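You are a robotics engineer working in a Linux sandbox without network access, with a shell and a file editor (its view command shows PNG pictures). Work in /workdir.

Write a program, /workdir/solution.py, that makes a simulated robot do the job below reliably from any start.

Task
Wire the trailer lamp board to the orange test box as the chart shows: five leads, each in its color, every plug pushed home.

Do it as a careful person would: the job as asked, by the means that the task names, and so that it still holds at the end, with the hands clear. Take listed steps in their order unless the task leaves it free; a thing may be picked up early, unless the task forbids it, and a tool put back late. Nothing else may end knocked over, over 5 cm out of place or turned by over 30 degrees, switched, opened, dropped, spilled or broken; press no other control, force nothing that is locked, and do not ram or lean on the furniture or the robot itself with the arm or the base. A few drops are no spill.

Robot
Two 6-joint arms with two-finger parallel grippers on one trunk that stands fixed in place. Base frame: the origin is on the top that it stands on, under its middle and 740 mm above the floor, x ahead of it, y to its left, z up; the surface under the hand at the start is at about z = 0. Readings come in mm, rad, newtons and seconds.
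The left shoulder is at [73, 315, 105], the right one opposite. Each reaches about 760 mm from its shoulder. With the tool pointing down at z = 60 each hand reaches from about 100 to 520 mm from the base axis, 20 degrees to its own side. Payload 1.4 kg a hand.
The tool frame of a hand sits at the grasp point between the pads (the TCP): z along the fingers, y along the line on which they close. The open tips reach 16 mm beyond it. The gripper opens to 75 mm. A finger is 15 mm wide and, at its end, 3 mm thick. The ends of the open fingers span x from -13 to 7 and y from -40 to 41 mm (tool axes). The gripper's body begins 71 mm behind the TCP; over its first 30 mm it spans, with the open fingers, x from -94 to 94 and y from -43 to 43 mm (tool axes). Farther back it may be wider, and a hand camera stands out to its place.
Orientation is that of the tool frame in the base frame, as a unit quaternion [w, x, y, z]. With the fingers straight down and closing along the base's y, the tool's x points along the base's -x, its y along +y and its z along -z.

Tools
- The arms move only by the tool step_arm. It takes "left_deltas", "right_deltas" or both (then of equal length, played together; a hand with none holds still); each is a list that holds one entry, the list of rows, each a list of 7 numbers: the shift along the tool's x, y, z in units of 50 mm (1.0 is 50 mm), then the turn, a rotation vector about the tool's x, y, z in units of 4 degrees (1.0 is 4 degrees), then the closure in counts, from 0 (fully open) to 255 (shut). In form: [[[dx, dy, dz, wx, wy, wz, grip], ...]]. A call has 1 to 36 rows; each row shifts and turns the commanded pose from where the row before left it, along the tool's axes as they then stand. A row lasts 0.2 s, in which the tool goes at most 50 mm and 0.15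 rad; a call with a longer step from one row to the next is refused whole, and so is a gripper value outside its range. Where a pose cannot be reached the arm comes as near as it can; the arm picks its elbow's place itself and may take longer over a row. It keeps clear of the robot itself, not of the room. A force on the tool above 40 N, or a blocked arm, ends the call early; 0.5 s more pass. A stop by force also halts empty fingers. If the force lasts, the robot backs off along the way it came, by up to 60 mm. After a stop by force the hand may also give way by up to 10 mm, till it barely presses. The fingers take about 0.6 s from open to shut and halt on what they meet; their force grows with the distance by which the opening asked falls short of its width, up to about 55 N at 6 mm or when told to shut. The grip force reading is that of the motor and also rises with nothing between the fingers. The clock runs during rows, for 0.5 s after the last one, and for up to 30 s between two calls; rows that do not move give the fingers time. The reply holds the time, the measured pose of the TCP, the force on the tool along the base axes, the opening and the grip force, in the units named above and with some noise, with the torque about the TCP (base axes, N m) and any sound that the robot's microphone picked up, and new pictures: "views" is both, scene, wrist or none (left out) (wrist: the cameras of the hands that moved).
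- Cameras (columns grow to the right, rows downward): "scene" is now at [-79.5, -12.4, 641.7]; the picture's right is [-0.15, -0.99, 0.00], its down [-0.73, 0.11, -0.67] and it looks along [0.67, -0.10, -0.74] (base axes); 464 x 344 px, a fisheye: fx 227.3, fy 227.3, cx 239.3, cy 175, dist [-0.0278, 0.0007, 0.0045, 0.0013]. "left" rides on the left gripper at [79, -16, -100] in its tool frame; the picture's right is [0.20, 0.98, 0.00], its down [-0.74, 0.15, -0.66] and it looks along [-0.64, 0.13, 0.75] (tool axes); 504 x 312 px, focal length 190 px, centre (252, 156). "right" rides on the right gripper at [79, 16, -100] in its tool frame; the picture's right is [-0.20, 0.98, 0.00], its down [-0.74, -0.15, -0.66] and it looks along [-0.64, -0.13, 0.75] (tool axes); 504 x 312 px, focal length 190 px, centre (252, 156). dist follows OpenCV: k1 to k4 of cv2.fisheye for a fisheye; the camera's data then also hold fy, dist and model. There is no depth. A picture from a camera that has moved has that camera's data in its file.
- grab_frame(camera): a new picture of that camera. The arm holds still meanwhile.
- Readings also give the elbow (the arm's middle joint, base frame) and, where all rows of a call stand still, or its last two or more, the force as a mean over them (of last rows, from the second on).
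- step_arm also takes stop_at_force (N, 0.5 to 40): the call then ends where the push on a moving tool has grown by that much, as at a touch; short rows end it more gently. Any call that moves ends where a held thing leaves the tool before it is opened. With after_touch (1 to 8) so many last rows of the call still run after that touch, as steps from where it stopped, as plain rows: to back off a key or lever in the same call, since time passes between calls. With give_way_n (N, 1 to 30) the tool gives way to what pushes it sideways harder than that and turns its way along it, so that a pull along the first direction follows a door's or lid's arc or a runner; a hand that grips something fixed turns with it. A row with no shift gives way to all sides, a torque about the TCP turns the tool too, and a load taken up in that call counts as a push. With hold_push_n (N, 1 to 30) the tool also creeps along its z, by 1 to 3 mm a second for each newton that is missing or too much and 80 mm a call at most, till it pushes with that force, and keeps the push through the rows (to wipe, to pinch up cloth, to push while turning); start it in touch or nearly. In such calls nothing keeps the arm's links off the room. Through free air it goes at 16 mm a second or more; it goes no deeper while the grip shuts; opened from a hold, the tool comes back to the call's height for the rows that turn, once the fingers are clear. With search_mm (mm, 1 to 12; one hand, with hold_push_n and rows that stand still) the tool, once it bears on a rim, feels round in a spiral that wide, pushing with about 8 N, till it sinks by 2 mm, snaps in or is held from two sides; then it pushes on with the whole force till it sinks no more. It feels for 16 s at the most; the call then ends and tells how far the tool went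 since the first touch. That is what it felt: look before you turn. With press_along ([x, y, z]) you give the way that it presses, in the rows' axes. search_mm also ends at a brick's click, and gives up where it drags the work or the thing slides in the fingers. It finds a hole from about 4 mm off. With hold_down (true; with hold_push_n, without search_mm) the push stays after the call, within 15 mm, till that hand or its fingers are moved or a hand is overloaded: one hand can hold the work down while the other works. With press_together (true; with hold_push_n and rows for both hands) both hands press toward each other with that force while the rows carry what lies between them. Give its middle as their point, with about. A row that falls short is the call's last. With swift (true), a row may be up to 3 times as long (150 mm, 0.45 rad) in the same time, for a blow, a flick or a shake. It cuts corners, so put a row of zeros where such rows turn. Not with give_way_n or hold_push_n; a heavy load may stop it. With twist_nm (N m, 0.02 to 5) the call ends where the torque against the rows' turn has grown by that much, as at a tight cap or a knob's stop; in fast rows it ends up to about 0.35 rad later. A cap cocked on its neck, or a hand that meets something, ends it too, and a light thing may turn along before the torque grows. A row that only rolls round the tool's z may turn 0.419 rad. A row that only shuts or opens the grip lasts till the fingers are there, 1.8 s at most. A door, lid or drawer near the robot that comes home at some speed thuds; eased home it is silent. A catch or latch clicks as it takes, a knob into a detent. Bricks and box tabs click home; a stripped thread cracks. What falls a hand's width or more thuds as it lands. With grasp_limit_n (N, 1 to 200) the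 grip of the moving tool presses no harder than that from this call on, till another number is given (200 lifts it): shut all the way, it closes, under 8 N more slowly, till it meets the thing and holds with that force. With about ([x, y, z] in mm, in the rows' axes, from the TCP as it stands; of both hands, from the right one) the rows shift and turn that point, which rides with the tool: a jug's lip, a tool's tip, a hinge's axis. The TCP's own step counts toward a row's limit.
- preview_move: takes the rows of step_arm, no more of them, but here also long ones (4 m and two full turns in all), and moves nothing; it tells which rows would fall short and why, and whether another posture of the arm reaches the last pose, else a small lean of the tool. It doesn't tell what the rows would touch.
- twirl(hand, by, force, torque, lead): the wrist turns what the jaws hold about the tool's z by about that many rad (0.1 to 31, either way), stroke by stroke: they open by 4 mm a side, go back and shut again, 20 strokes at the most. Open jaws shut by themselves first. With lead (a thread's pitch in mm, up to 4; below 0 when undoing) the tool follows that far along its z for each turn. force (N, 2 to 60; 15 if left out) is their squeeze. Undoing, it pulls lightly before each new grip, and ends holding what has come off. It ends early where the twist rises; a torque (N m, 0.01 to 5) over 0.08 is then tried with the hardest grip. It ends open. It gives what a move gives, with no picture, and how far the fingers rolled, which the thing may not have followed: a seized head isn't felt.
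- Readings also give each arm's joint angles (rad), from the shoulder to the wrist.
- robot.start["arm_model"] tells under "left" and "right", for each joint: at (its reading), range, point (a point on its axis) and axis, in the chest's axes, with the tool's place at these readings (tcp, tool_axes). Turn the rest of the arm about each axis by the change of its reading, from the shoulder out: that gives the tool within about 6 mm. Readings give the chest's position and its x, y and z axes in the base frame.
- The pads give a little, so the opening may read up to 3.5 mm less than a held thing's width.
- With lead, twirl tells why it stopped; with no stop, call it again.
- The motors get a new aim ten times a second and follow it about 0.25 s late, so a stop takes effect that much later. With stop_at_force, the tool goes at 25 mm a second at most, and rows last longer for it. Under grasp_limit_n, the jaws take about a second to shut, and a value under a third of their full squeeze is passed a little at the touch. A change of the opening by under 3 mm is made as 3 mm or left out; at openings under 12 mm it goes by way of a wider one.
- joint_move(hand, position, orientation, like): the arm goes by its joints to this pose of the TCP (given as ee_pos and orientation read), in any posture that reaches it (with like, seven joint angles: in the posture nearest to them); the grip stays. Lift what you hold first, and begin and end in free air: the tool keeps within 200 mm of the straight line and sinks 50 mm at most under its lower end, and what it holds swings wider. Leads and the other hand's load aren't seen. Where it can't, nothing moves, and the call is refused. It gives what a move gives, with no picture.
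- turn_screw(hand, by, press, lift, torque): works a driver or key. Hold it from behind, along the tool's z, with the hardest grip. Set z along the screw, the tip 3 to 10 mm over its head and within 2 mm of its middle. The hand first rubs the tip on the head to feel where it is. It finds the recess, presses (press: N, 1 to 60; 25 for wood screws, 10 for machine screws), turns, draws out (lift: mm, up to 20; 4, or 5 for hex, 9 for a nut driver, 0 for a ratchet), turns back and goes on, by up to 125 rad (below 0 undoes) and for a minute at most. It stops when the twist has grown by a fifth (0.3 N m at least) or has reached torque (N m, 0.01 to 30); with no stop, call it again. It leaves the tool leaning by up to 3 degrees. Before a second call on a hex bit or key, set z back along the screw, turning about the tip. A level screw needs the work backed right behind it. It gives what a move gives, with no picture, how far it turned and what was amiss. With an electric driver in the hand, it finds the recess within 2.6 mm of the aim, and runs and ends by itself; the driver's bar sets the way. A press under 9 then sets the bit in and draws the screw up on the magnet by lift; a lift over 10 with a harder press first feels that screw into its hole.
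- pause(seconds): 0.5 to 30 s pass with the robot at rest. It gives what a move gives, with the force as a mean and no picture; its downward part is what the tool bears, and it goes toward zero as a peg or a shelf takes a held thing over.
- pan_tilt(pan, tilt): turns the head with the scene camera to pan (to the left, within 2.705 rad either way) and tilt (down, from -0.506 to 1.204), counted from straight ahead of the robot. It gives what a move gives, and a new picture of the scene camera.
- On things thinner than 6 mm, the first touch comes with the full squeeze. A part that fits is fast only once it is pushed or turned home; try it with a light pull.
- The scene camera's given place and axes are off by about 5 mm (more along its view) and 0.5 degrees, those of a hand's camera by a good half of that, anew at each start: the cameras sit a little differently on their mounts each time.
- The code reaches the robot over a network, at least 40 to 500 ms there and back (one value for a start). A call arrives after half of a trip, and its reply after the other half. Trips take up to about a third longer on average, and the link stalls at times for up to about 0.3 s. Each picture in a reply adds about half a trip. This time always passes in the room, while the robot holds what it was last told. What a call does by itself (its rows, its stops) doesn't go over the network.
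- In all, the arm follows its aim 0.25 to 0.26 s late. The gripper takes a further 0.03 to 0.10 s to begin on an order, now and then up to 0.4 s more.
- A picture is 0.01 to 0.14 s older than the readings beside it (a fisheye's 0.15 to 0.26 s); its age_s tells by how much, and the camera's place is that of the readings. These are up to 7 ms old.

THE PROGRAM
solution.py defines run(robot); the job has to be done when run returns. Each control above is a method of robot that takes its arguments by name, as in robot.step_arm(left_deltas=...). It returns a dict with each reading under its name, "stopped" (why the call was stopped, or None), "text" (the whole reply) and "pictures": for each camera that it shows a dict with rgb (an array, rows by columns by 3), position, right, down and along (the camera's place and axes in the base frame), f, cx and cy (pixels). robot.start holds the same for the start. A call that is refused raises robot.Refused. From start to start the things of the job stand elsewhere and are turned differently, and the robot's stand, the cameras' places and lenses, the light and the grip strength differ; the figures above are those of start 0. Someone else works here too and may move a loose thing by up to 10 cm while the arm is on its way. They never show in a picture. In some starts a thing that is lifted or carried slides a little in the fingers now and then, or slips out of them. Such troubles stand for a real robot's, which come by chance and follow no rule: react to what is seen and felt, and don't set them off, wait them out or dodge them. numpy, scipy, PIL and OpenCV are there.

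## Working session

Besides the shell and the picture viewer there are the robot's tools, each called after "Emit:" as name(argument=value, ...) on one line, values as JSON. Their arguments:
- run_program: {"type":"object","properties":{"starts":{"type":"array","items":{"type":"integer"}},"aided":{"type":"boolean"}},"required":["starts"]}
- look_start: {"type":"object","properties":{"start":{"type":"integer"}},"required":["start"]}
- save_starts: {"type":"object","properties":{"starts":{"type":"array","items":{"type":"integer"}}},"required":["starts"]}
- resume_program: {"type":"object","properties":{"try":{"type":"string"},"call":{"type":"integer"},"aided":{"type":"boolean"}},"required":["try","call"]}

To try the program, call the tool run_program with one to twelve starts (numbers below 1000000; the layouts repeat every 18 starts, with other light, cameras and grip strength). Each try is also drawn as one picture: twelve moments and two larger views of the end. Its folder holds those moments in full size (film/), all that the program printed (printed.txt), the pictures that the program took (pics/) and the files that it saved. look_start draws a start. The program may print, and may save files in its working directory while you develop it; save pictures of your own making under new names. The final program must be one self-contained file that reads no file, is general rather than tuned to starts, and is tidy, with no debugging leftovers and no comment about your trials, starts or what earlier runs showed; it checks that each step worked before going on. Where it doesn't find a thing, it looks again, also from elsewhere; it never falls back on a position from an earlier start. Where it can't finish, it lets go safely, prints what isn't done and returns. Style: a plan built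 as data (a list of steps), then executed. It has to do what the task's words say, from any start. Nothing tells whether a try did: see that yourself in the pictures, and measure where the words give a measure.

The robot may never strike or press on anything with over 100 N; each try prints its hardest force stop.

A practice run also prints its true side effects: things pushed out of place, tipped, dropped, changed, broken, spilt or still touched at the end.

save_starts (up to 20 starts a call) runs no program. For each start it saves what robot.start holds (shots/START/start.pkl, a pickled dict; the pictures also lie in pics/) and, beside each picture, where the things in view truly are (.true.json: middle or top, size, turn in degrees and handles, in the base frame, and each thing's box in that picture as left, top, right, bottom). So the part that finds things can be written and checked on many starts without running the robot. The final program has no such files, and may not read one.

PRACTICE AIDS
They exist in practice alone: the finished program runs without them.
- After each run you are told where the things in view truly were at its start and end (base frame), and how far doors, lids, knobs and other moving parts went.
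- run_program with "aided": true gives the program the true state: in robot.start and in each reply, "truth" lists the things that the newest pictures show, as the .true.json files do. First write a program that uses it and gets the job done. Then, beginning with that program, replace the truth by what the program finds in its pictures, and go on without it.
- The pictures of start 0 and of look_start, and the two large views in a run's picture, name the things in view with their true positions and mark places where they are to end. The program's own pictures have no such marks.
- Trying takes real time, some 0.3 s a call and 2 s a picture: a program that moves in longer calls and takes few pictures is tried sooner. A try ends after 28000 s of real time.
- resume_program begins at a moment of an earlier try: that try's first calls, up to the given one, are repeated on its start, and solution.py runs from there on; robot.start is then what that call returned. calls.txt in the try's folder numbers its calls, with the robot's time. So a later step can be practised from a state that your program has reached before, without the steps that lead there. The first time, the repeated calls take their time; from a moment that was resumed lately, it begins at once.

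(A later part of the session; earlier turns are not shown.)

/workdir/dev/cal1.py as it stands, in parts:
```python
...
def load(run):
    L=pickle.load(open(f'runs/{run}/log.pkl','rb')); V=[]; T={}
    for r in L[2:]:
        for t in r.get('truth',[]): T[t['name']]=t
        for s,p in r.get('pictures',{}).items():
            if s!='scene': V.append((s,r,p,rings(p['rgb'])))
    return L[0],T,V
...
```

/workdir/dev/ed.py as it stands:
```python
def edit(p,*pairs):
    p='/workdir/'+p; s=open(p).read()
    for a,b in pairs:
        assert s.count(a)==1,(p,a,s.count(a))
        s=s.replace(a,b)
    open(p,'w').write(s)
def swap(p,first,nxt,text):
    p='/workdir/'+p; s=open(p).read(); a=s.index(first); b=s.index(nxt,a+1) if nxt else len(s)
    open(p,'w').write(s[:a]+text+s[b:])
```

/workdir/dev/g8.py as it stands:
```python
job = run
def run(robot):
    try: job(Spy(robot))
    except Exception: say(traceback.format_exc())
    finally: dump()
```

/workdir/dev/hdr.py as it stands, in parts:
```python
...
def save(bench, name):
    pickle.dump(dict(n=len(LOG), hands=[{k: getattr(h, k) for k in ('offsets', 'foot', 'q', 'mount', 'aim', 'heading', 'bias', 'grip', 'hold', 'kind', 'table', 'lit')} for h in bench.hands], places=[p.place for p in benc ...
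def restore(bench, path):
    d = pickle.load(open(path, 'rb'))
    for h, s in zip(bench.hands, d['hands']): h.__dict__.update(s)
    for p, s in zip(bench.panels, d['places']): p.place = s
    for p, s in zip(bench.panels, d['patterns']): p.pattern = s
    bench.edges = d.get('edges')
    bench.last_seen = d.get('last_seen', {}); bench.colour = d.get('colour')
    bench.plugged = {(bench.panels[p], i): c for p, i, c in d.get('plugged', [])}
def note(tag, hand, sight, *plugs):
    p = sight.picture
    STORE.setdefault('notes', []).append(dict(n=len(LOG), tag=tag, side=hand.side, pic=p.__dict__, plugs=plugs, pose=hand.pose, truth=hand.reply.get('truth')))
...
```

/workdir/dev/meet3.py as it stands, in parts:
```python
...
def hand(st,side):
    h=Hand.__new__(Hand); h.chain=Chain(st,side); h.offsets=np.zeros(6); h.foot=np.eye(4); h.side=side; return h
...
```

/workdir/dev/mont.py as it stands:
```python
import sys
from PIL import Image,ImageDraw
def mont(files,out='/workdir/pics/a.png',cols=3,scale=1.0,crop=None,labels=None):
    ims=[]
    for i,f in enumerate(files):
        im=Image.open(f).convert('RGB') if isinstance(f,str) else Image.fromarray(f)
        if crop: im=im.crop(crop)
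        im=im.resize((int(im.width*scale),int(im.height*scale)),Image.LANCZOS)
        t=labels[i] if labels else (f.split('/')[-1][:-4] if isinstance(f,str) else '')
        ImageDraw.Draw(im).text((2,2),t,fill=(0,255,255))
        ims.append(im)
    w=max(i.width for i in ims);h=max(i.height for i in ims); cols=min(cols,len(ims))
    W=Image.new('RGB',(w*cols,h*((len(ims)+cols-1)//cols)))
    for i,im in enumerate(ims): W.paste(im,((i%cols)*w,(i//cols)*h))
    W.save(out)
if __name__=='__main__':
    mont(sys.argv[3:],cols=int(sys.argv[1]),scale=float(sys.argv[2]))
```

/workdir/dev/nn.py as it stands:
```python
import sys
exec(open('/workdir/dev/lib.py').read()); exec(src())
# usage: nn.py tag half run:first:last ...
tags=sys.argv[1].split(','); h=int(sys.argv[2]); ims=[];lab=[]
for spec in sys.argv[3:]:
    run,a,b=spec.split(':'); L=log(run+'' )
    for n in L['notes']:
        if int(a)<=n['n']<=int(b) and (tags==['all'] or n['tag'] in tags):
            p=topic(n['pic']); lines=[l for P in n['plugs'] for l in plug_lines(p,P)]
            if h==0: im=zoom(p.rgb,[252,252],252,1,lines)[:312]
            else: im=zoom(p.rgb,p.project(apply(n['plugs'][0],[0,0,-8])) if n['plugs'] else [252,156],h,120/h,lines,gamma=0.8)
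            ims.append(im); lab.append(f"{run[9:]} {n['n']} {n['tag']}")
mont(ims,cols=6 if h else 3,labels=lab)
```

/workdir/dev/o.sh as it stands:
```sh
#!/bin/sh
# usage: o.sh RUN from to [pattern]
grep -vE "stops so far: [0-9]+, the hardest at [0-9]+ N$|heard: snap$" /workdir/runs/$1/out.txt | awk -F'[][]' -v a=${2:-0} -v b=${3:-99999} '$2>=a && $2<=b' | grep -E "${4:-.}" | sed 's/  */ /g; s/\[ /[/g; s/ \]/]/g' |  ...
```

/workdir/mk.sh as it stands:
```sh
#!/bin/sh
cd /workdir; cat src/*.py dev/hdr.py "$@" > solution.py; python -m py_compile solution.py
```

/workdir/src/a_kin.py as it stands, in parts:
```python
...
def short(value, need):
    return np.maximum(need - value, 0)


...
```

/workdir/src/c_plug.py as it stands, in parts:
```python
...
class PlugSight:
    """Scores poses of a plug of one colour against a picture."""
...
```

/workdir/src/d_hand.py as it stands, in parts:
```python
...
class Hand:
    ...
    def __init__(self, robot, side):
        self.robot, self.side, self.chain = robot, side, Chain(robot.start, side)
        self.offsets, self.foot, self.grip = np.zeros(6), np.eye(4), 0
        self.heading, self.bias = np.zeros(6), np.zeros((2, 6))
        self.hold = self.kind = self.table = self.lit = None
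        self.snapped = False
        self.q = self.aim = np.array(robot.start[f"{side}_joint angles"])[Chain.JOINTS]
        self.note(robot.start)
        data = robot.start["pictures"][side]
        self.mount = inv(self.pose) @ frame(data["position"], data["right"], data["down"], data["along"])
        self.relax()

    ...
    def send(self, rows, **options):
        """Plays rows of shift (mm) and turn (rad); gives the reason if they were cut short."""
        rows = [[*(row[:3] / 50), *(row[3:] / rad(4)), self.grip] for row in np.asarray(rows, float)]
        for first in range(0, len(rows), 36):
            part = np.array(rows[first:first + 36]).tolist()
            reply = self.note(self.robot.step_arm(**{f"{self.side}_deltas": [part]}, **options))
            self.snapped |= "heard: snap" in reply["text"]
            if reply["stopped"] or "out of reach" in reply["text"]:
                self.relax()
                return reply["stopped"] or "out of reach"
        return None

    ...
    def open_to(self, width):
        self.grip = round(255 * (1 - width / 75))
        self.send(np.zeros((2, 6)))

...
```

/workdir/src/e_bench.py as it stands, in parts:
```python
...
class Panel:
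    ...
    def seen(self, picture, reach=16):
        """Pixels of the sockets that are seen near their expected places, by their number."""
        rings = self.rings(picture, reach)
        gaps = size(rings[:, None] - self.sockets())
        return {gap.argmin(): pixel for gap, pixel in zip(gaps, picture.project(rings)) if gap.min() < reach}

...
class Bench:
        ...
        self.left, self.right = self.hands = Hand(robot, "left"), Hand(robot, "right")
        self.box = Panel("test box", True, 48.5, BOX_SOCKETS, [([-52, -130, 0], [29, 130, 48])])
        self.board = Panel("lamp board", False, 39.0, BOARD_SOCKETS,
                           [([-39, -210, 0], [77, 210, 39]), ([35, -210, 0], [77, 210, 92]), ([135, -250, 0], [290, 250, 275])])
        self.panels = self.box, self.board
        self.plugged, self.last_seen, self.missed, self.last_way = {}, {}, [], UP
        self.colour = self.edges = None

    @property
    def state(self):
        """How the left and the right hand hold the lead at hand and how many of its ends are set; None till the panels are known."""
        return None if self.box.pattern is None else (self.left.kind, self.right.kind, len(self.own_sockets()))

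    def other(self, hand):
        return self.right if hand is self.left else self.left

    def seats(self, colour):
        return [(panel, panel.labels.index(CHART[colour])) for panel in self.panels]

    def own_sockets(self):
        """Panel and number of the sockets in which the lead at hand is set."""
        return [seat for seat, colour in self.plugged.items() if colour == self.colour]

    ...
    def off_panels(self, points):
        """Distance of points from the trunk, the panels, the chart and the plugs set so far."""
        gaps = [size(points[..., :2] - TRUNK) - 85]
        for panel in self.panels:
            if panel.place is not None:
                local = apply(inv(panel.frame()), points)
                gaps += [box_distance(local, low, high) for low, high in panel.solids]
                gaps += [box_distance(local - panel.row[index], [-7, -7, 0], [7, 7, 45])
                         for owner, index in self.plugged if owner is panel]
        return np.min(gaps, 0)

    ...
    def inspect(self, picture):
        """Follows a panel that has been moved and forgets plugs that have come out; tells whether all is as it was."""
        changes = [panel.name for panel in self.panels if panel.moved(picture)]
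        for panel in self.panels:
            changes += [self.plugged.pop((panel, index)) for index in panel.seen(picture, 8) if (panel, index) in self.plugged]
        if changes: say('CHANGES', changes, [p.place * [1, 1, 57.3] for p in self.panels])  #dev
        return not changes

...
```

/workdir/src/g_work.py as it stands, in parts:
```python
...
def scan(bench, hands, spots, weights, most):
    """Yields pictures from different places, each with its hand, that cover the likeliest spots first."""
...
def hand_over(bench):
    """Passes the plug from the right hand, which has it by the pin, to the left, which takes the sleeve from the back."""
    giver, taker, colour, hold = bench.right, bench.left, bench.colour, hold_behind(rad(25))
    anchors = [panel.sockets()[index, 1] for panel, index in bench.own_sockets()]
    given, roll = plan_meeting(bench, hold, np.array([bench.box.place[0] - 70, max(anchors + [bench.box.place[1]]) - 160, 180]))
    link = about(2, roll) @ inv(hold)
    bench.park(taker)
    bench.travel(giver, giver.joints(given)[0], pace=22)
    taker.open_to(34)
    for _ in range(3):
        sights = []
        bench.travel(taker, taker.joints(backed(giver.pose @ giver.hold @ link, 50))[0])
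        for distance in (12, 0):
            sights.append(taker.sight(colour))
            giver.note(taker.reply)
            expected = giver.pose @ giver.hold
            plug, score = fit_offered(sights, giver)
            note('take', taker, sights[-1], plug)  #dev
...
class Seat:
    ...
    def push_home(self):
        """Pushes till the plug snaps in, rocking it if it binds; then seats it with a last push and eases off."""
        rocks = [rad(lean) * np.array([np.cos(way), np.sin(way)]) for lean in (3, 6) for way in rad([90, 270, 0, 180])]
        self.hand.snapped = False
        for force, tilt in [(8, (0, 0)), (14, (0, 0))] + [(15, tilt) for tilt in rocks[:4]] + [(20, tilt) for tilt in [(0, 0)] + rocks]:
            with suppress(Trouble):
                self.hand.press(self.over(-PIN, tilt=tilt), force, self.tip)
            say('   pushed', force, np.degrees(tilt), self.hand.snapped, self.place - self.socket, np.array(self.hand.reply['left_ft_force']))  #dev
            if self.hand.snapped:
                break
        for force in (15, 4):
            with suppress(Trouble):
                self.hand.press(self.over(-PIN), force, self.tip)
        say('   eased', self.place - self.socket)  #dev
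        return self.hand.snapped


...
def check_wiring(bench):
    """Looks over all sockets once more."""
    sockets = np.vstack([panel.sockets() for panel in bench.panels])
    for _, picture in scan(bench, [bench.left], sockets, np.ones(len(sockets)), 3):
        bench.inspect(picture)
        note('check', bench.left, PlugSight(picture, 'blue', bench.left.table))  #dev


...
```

View /workdir/pics/a.png

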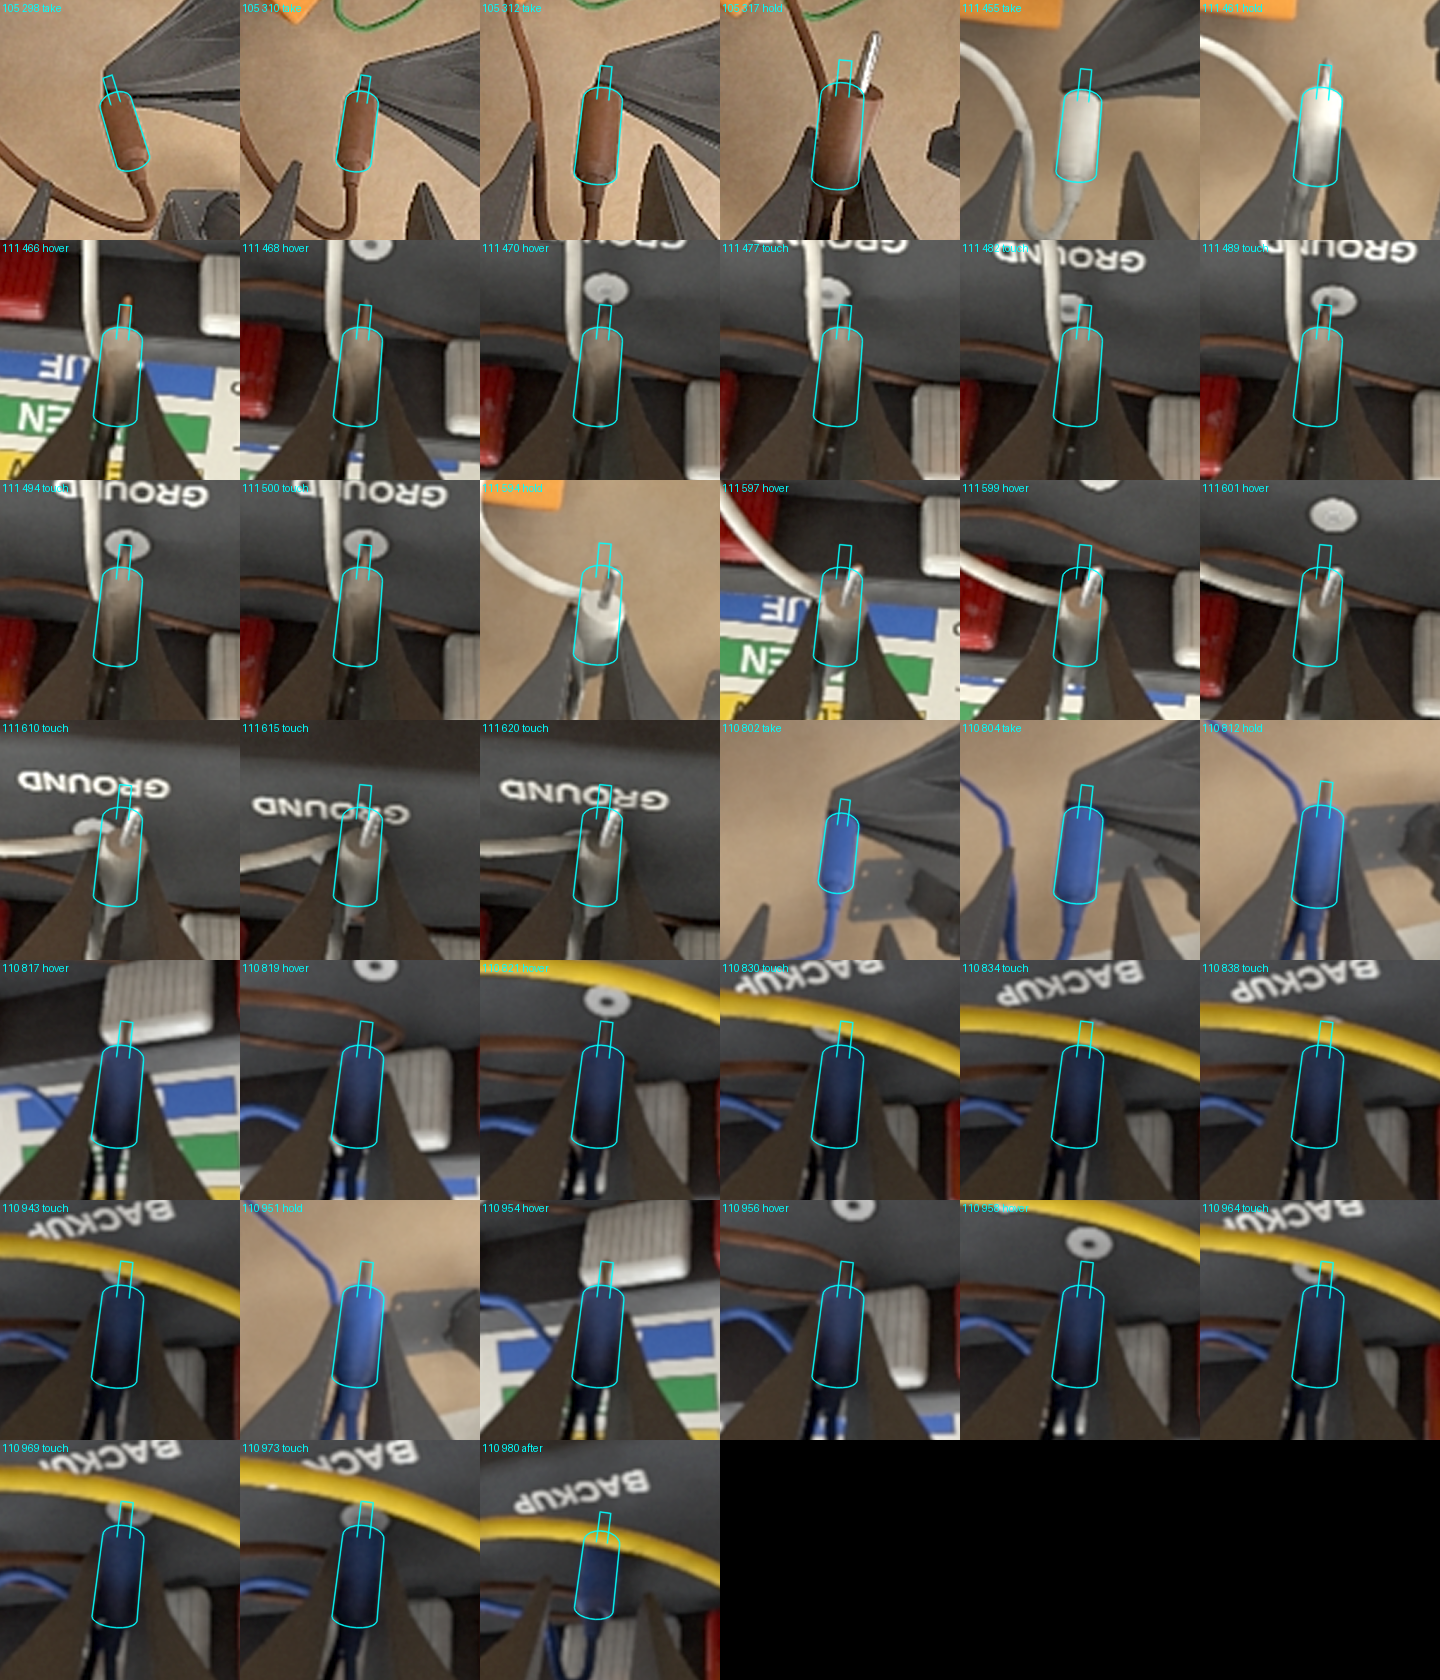

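```bash
cd /workdir; W=150 dev/o.sh 038_start102 345 560 "STEP|TROU|laying|awk|costs|pick|robot" | head -50; W=150 dev/o.sh 038_start103 0 960 "TROU"; W=150 dev/o.sh 038_start104 630 740 "TROU|settle|sunk|STEP|socket"|tail -22
```

```text
[349] STEP white (None, None, 0) take_lead 972
[351] too awkward right pin 189.0 [241. 684. 7.] [-1. 0.2]
[351] too awkward right sleeve 185.0 [241. 684. 7.] [-1. 0.2]
[351] too awkward right pin 192.0 [249. 716. 7.] [-1. 0.2]
[351] too awkward right sleeve 191.0 [249. 716. 7.] [-1. 0.2]
[351] found white views 1 costs [7.2 7.4]
[351] pick white left sleeve [248.8 715.9 6.5] [-1. 0.2] angle -90.0 tilt 0.0
[369] STEP white ('sleeve', None, 0) take_other_end 1048
[370] laying 8.1 [318. -228.] 116.0 [196. 24. 145.] 118.0
[383] costs []
[383] TROUBLE no white plug is seen where it can be taken 
[389] STEP white ('sleeve', None, 0) take_other_end 1110
[390] laying 10.0 [328. -283.] 75.0 [401. -19. 159.] 123.0
[402] costs []
[402] TROUBLE no white plug is seen where it can be taken 
[408] STEP white ('sleeve', None, 0) take_other_end 1183
[409] laying 8.6 [375. -245.] 128.0 [195. -14. 112.] 127.0
[421] costs []
[421] TROUBLE no white plug is seen where it can be taken 
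[427] STEP white ('sleeve', None, 0) take_other_end 1252
[428] laying 10.0 [352. -257.] 85.0 [373. 1. 185.] 126.0
[436] too awkward right pin 64.0 [149. -198. 7.] [-0.4 -0.9]
[438] too awkward right pin 63.0 [149. -197. 7.] [-0.4 -0.9]
[440] costs []
[440] TROUBLE no white plug is seen where it can be taken 
[447] STEP white ('sleeve', None, 0) drop_left 1326
[452] STEP white (None, None, 0) take_lead 1372
[454] too awkward right pin 46.0 [304. 1. 7.] [0.8 0.6]
[454] found white views 1 costs [7.7 12.5]
[454] pick white left sleeve [304. 1.1 6.5] [0.8 0.6] angle 75.0 tilt 0.0
[468] STEP white ('sleeve', None, 0) take_other_end 1437
[469] laying 8.6 [364. -244.] 109.0 [279. 6. 177.] 115.0
[475] found white views 1 costs [2.6]
[475] pick white right pin [374.6 -255.1 6.5] [0.4 -0.9] angle -90.0 tilt 0.0
[488] STEP white ('sleeve', 'pin', 0) drop_left 1461
[494] STEP white (None, 'pin', 0) hand_over 1526
[512] STEP white ('back', None, 0) take_other_end 1572
[514] laying 6.9 [369. -279.] 121.0 [242. -66. 117.] 116.0
[520] found white views 1 costs [3.9]
[520] pick white right pin [357.2 -219.1 6.5] [0.5 0.9] angle -80.0 tilt 0.0
[552] STEP white ('back', 'pin', 0) insert 1625
[575] TROUBLE no yellow plug is seen where it can be taken 
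[662] socket [-0. -1.5] 1.0 0
[664] socket [1.1 -0.] 0.97 0
[671] settle [4.2 2.3 2.2 2.1 2.1 2.1] 
[673] sunk 4.6 aside [0. 5.] miss [3.9 0.7] 0.92 [0.4 0.4 3.7]
[680] settle [6.1 6.7 6.6 6.7 6.7 6.7] 
[682] sunk 3.6 aside [0. 0.] miss [5.8 0.9] 0.83 [-1.3 -0.6 9.6]
[689] settle [8.6 8.5 8.5 8.5 8.5 8.5] 
[691] sunk 3.8 aside [0. -0.] miss [5.5 0.8] 0.83 [-1.1 -3.5 9.5]
[698] settle [10.6 10.7 10.7 10.7 10.7 10.7] 
[698] TROUBLE something holds the left hand back 
[701] STEP yellow ('back', None, 1) review_hold 1946
[704] STEP yellow ('back', None, 1) insert 1967
[707] socket [1.3 1.1] 1.0 1
[709] socket [1.5 -2.] 1.0 0
[711] socket [0.2 0.2] 0.94 0
[714] settle [3.9 5.3 1.2] 
[716] sunk 1.0 aside [0. 5.] miss [-2.8 -4.] 0.94 [-0.2 0.6 10.2]
[721] settle [9.1 1.6 3.4 5. 0.8] 
[723] sunk 1.7 aside [0. 0.] miss [3. -0.8] 0.92 [1.5 0.7 10.]
[730] settle [10.4 4.3 2.9 2.3 3.1 2.3] 
[732] sunk 5.9 aside [0. 0.] miss [4.8 0.9] 0.94 [0.5 -0.7 5.]
[740] STEP blue (None, None, 0) take_lead 2042
```

```bash
cd /workdir; python3 dev/nn.py look 0 038_start102:370:383 038_start102:392:398 038_start102:412:416 038_start102:430:436
```

```text
(no output)
```

View /workdir/pics/a.png

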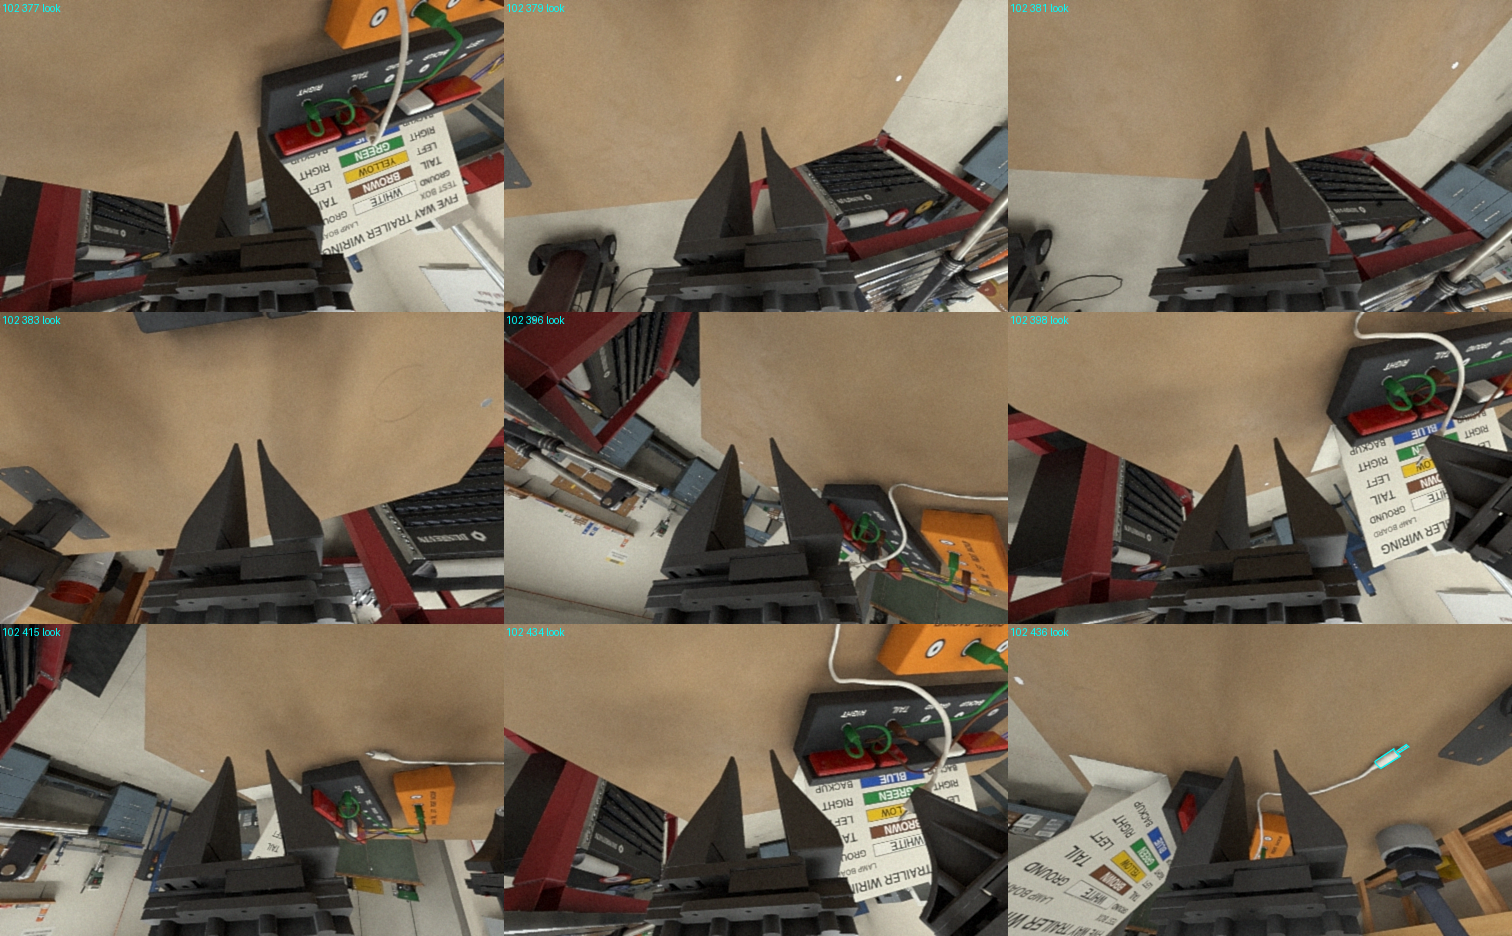

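```bash
cd /workdir; cat > /tmp/e.py <<'E'
exec(open('/workdir/dev/ed.py').read())
edit('src/d_hand.py',
('        self.snapped = False\n','        self.seated = 0\n'),
('''        """Plays rows of shift (mm) and turn (rad); gives the reason if they were cut short."""''',
 '''        """Plays rows of shift (mm) and turn (rad), counting plugs that are heard to snap in or pop out; gives the reason if they were cut short."""'''),
('''            self.snapped |= "heard: snap" in reply["text"]
''','''            heard = reply["text"].partition("heard:")[2]
            self.seated += heard.count("snap") - heard.count("pop")
'''))
edit('src/e_bench.py',
('''    def other(self, hand):
''','''    @property
    def popped(self):
        """Whether a plug has been heard to come out that still counts as set."""
        return len(self.plugged) > self.left.seated + self.right.seated

    def other(self, hand):
'''),
('''        for panel in self.panels:
            changes += [self.plugged.pop((panel, index)) for index in panel.seen(picture, 8) if (panel, index) in self.plugged]
''','''        for seat in [(panel, index) for panel in self.panels for index in panel.seen(picture, 8)]:
            if self.popped and seat in self.plugged:
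                changes.append(self.plugged.pop(seat))
'''))
edit('src/g_work.py',
('        self.hand.snapped = False\n','        before = self.hand.seated\n'),
('np.degrees(tilt), self.hand.snapped,','np.degrees(tilt), self.hand.seated > before,'),
('            if self.hand.snapped:\n','            if self.hand.seated > before:\n'),
('        return self.hand.snapped\n','        return self.hand.seated > before\n'),
('''    """Looks over all sockets once more."""
    sockets = np.vstack([panel.sockets() for panel in bench.panels])
    for _, picture in scan(bench, [bench.left], sockets, np.ones(len(sockets)), 3):
        bench.inspect(picture)
        note('check', bench.left, PlugSight(picture, 'blue', bench.left.table))  #dev
''','''    """Looks over the sockets, and on from elsewhere while a plug that was heard to come out isn't found."""
    sockets = np.vstack([panel.sockets() for panel in bench.panels])
    for _, picture in scan(bench, [bench.left], sockets, np.ones(len(sockets)), 8):
        bench.inspect(picture)
        note('check', bench.left, PlugSight(picture, 'blue', bench.left.table))  #dev
        if not bench.popped:
            break
'''),
('    taker.open_to(34)\n    for _','    taker.open_to(26)\n    for _'),
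('        taker.open_to(34)\n        taker.line','        taker.open_to(26)\n        taker.line'))
edit('dev/hdr.py',("'table', 'lit')} for h","'table', 'lit', 'seated')} for h"),
("for p, i, c in d.get('plugged', [])}\n","for p, i, c in d.get('plugged', [])}\n    if 'seated' not in d['hands'][0]: bench.left.seated = len(bench.plugged)\n"))
E
python3 /tmp/e.py; grep -n "snapped" src/*.py; python3 - <<'E'
import pickle
L=pickle.load(open('/workdir/runs/038_start111/log.pkl','rb'))['log']
print([r['text'] for r in L if 'heard: pop' in r['text']][0][-700:])
E
```

```text
0.05, 0.02]
left_opening: 11.9
left_gripper_force: 53.4
left_joint angles: [0.208, -0.429, 0.0, 2.318, 0.803, 1.47, -0.173]
left_elbow: [-27.9, 317.9, 345.0]
right_ee_pos: [229.9, -448.1, 188.2]
right_orientation: [0.203, 0.36, 0.908, -0.069]
right_ft_force: [1.4, -0.7, 2.2]
right_mean force: [1.94, -0.75, 1.53]
right_ft_torque: [0.01, -0.07, 0.0]
right_opening: 26.1
right_gripper_force: 0.1
right_joint angles: [-0.731, -0.372, 0.0, 1.885, 1.197, 1.56, 0.026]
right_elbow: [2.8, -249.0, 350.9]
left joints allow a turn about the tool's z of: [1.92, -2.443]
chest position: [-0.0, -0.1, 104.9]
chest axes: [[1.0, 0.0, 0.0], [0.0, 1.0, 0.0], [0.0, 0.0, 1.0]]
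head pan, tilt: [0.202, 1.0]
heard: pop
```

```bash
cd /workdir; cat > dev/t7.py <<'E'
exec(open('/workdir/dev/lib.py').read())
import cv2
ims=[];lab=[]
for i in range(18):
    for r in sorted(glob.glob('/workdir/runs/0[23]*_start*/cal.pkl'))[::-1]:
        if int(r.split('start')[1].split('/')[0])%18==i:
            d=pickle.load(open(r,'rb'))
            if d.get('patterns') and d['patterns'][0] is not None: break
    a,b=[np.clip(128+160*p,0,255).astype(np.uint8)[::-1,::-1] for p in d['patterns']]
    im=np.zeros((max(a.shape[0],b.shape[0]),a.shape[1]+b.shape[1]+10),np.uint8); im[:a.shape[0],:a.shape[1]]=a; im[:b.shape[0],-b.shape[1]:]=b
    ims.append(cv2.cvtColor(cv2.resize(im,None,fx=1.6,fy=1.6,interpolation=cv2.INTER_CUBIC),cv2.COLOR_GRAY2RGB)); lab.append(str(i))
mont(ims,cols=2,labels=lab)
E
python3 dev/t7.py
```

```text
(no output)
```

View /workdir/pics/a.png

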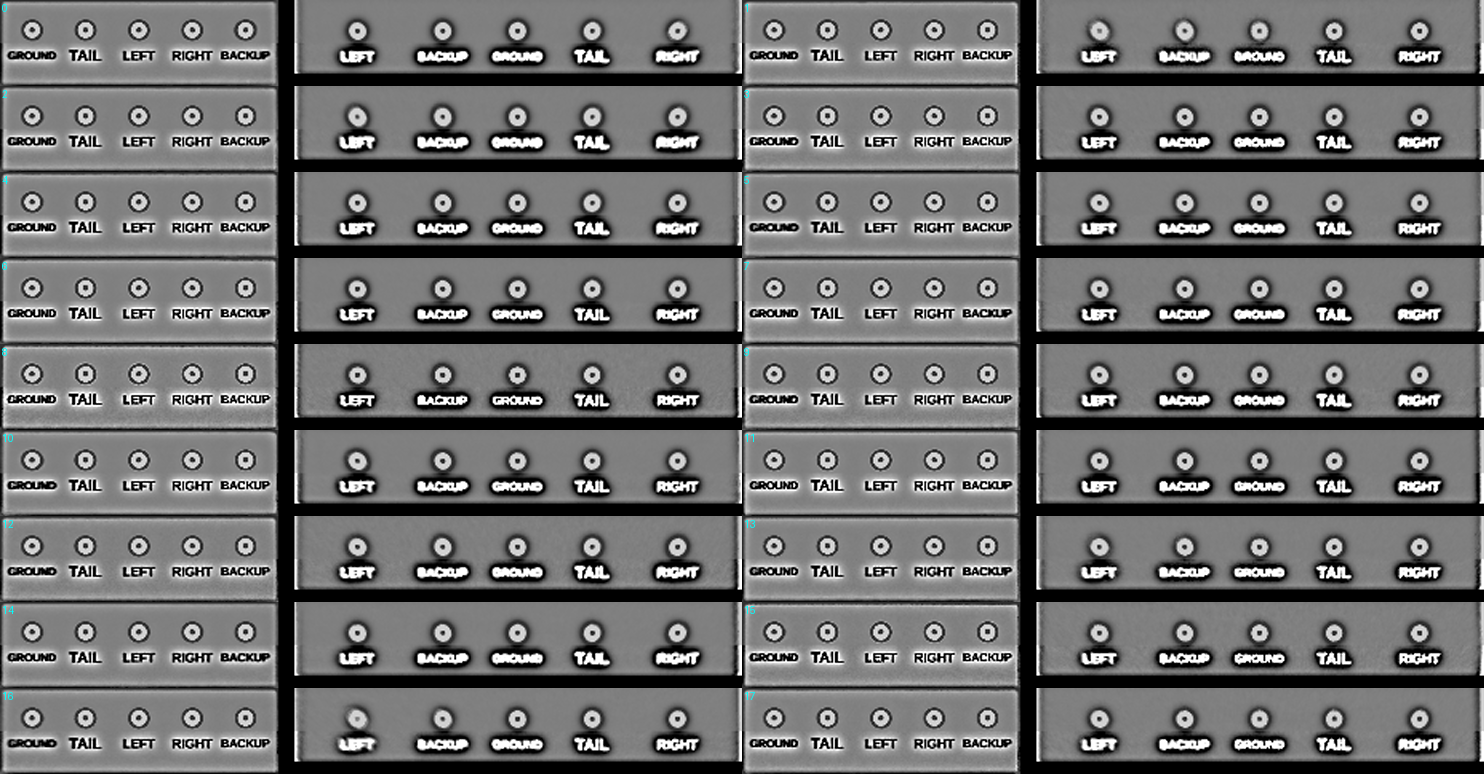

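```bash
cd /workdir; ./mk.sh dev/g8.py; python3 -c "import solution"
```

```text
(no output)
```

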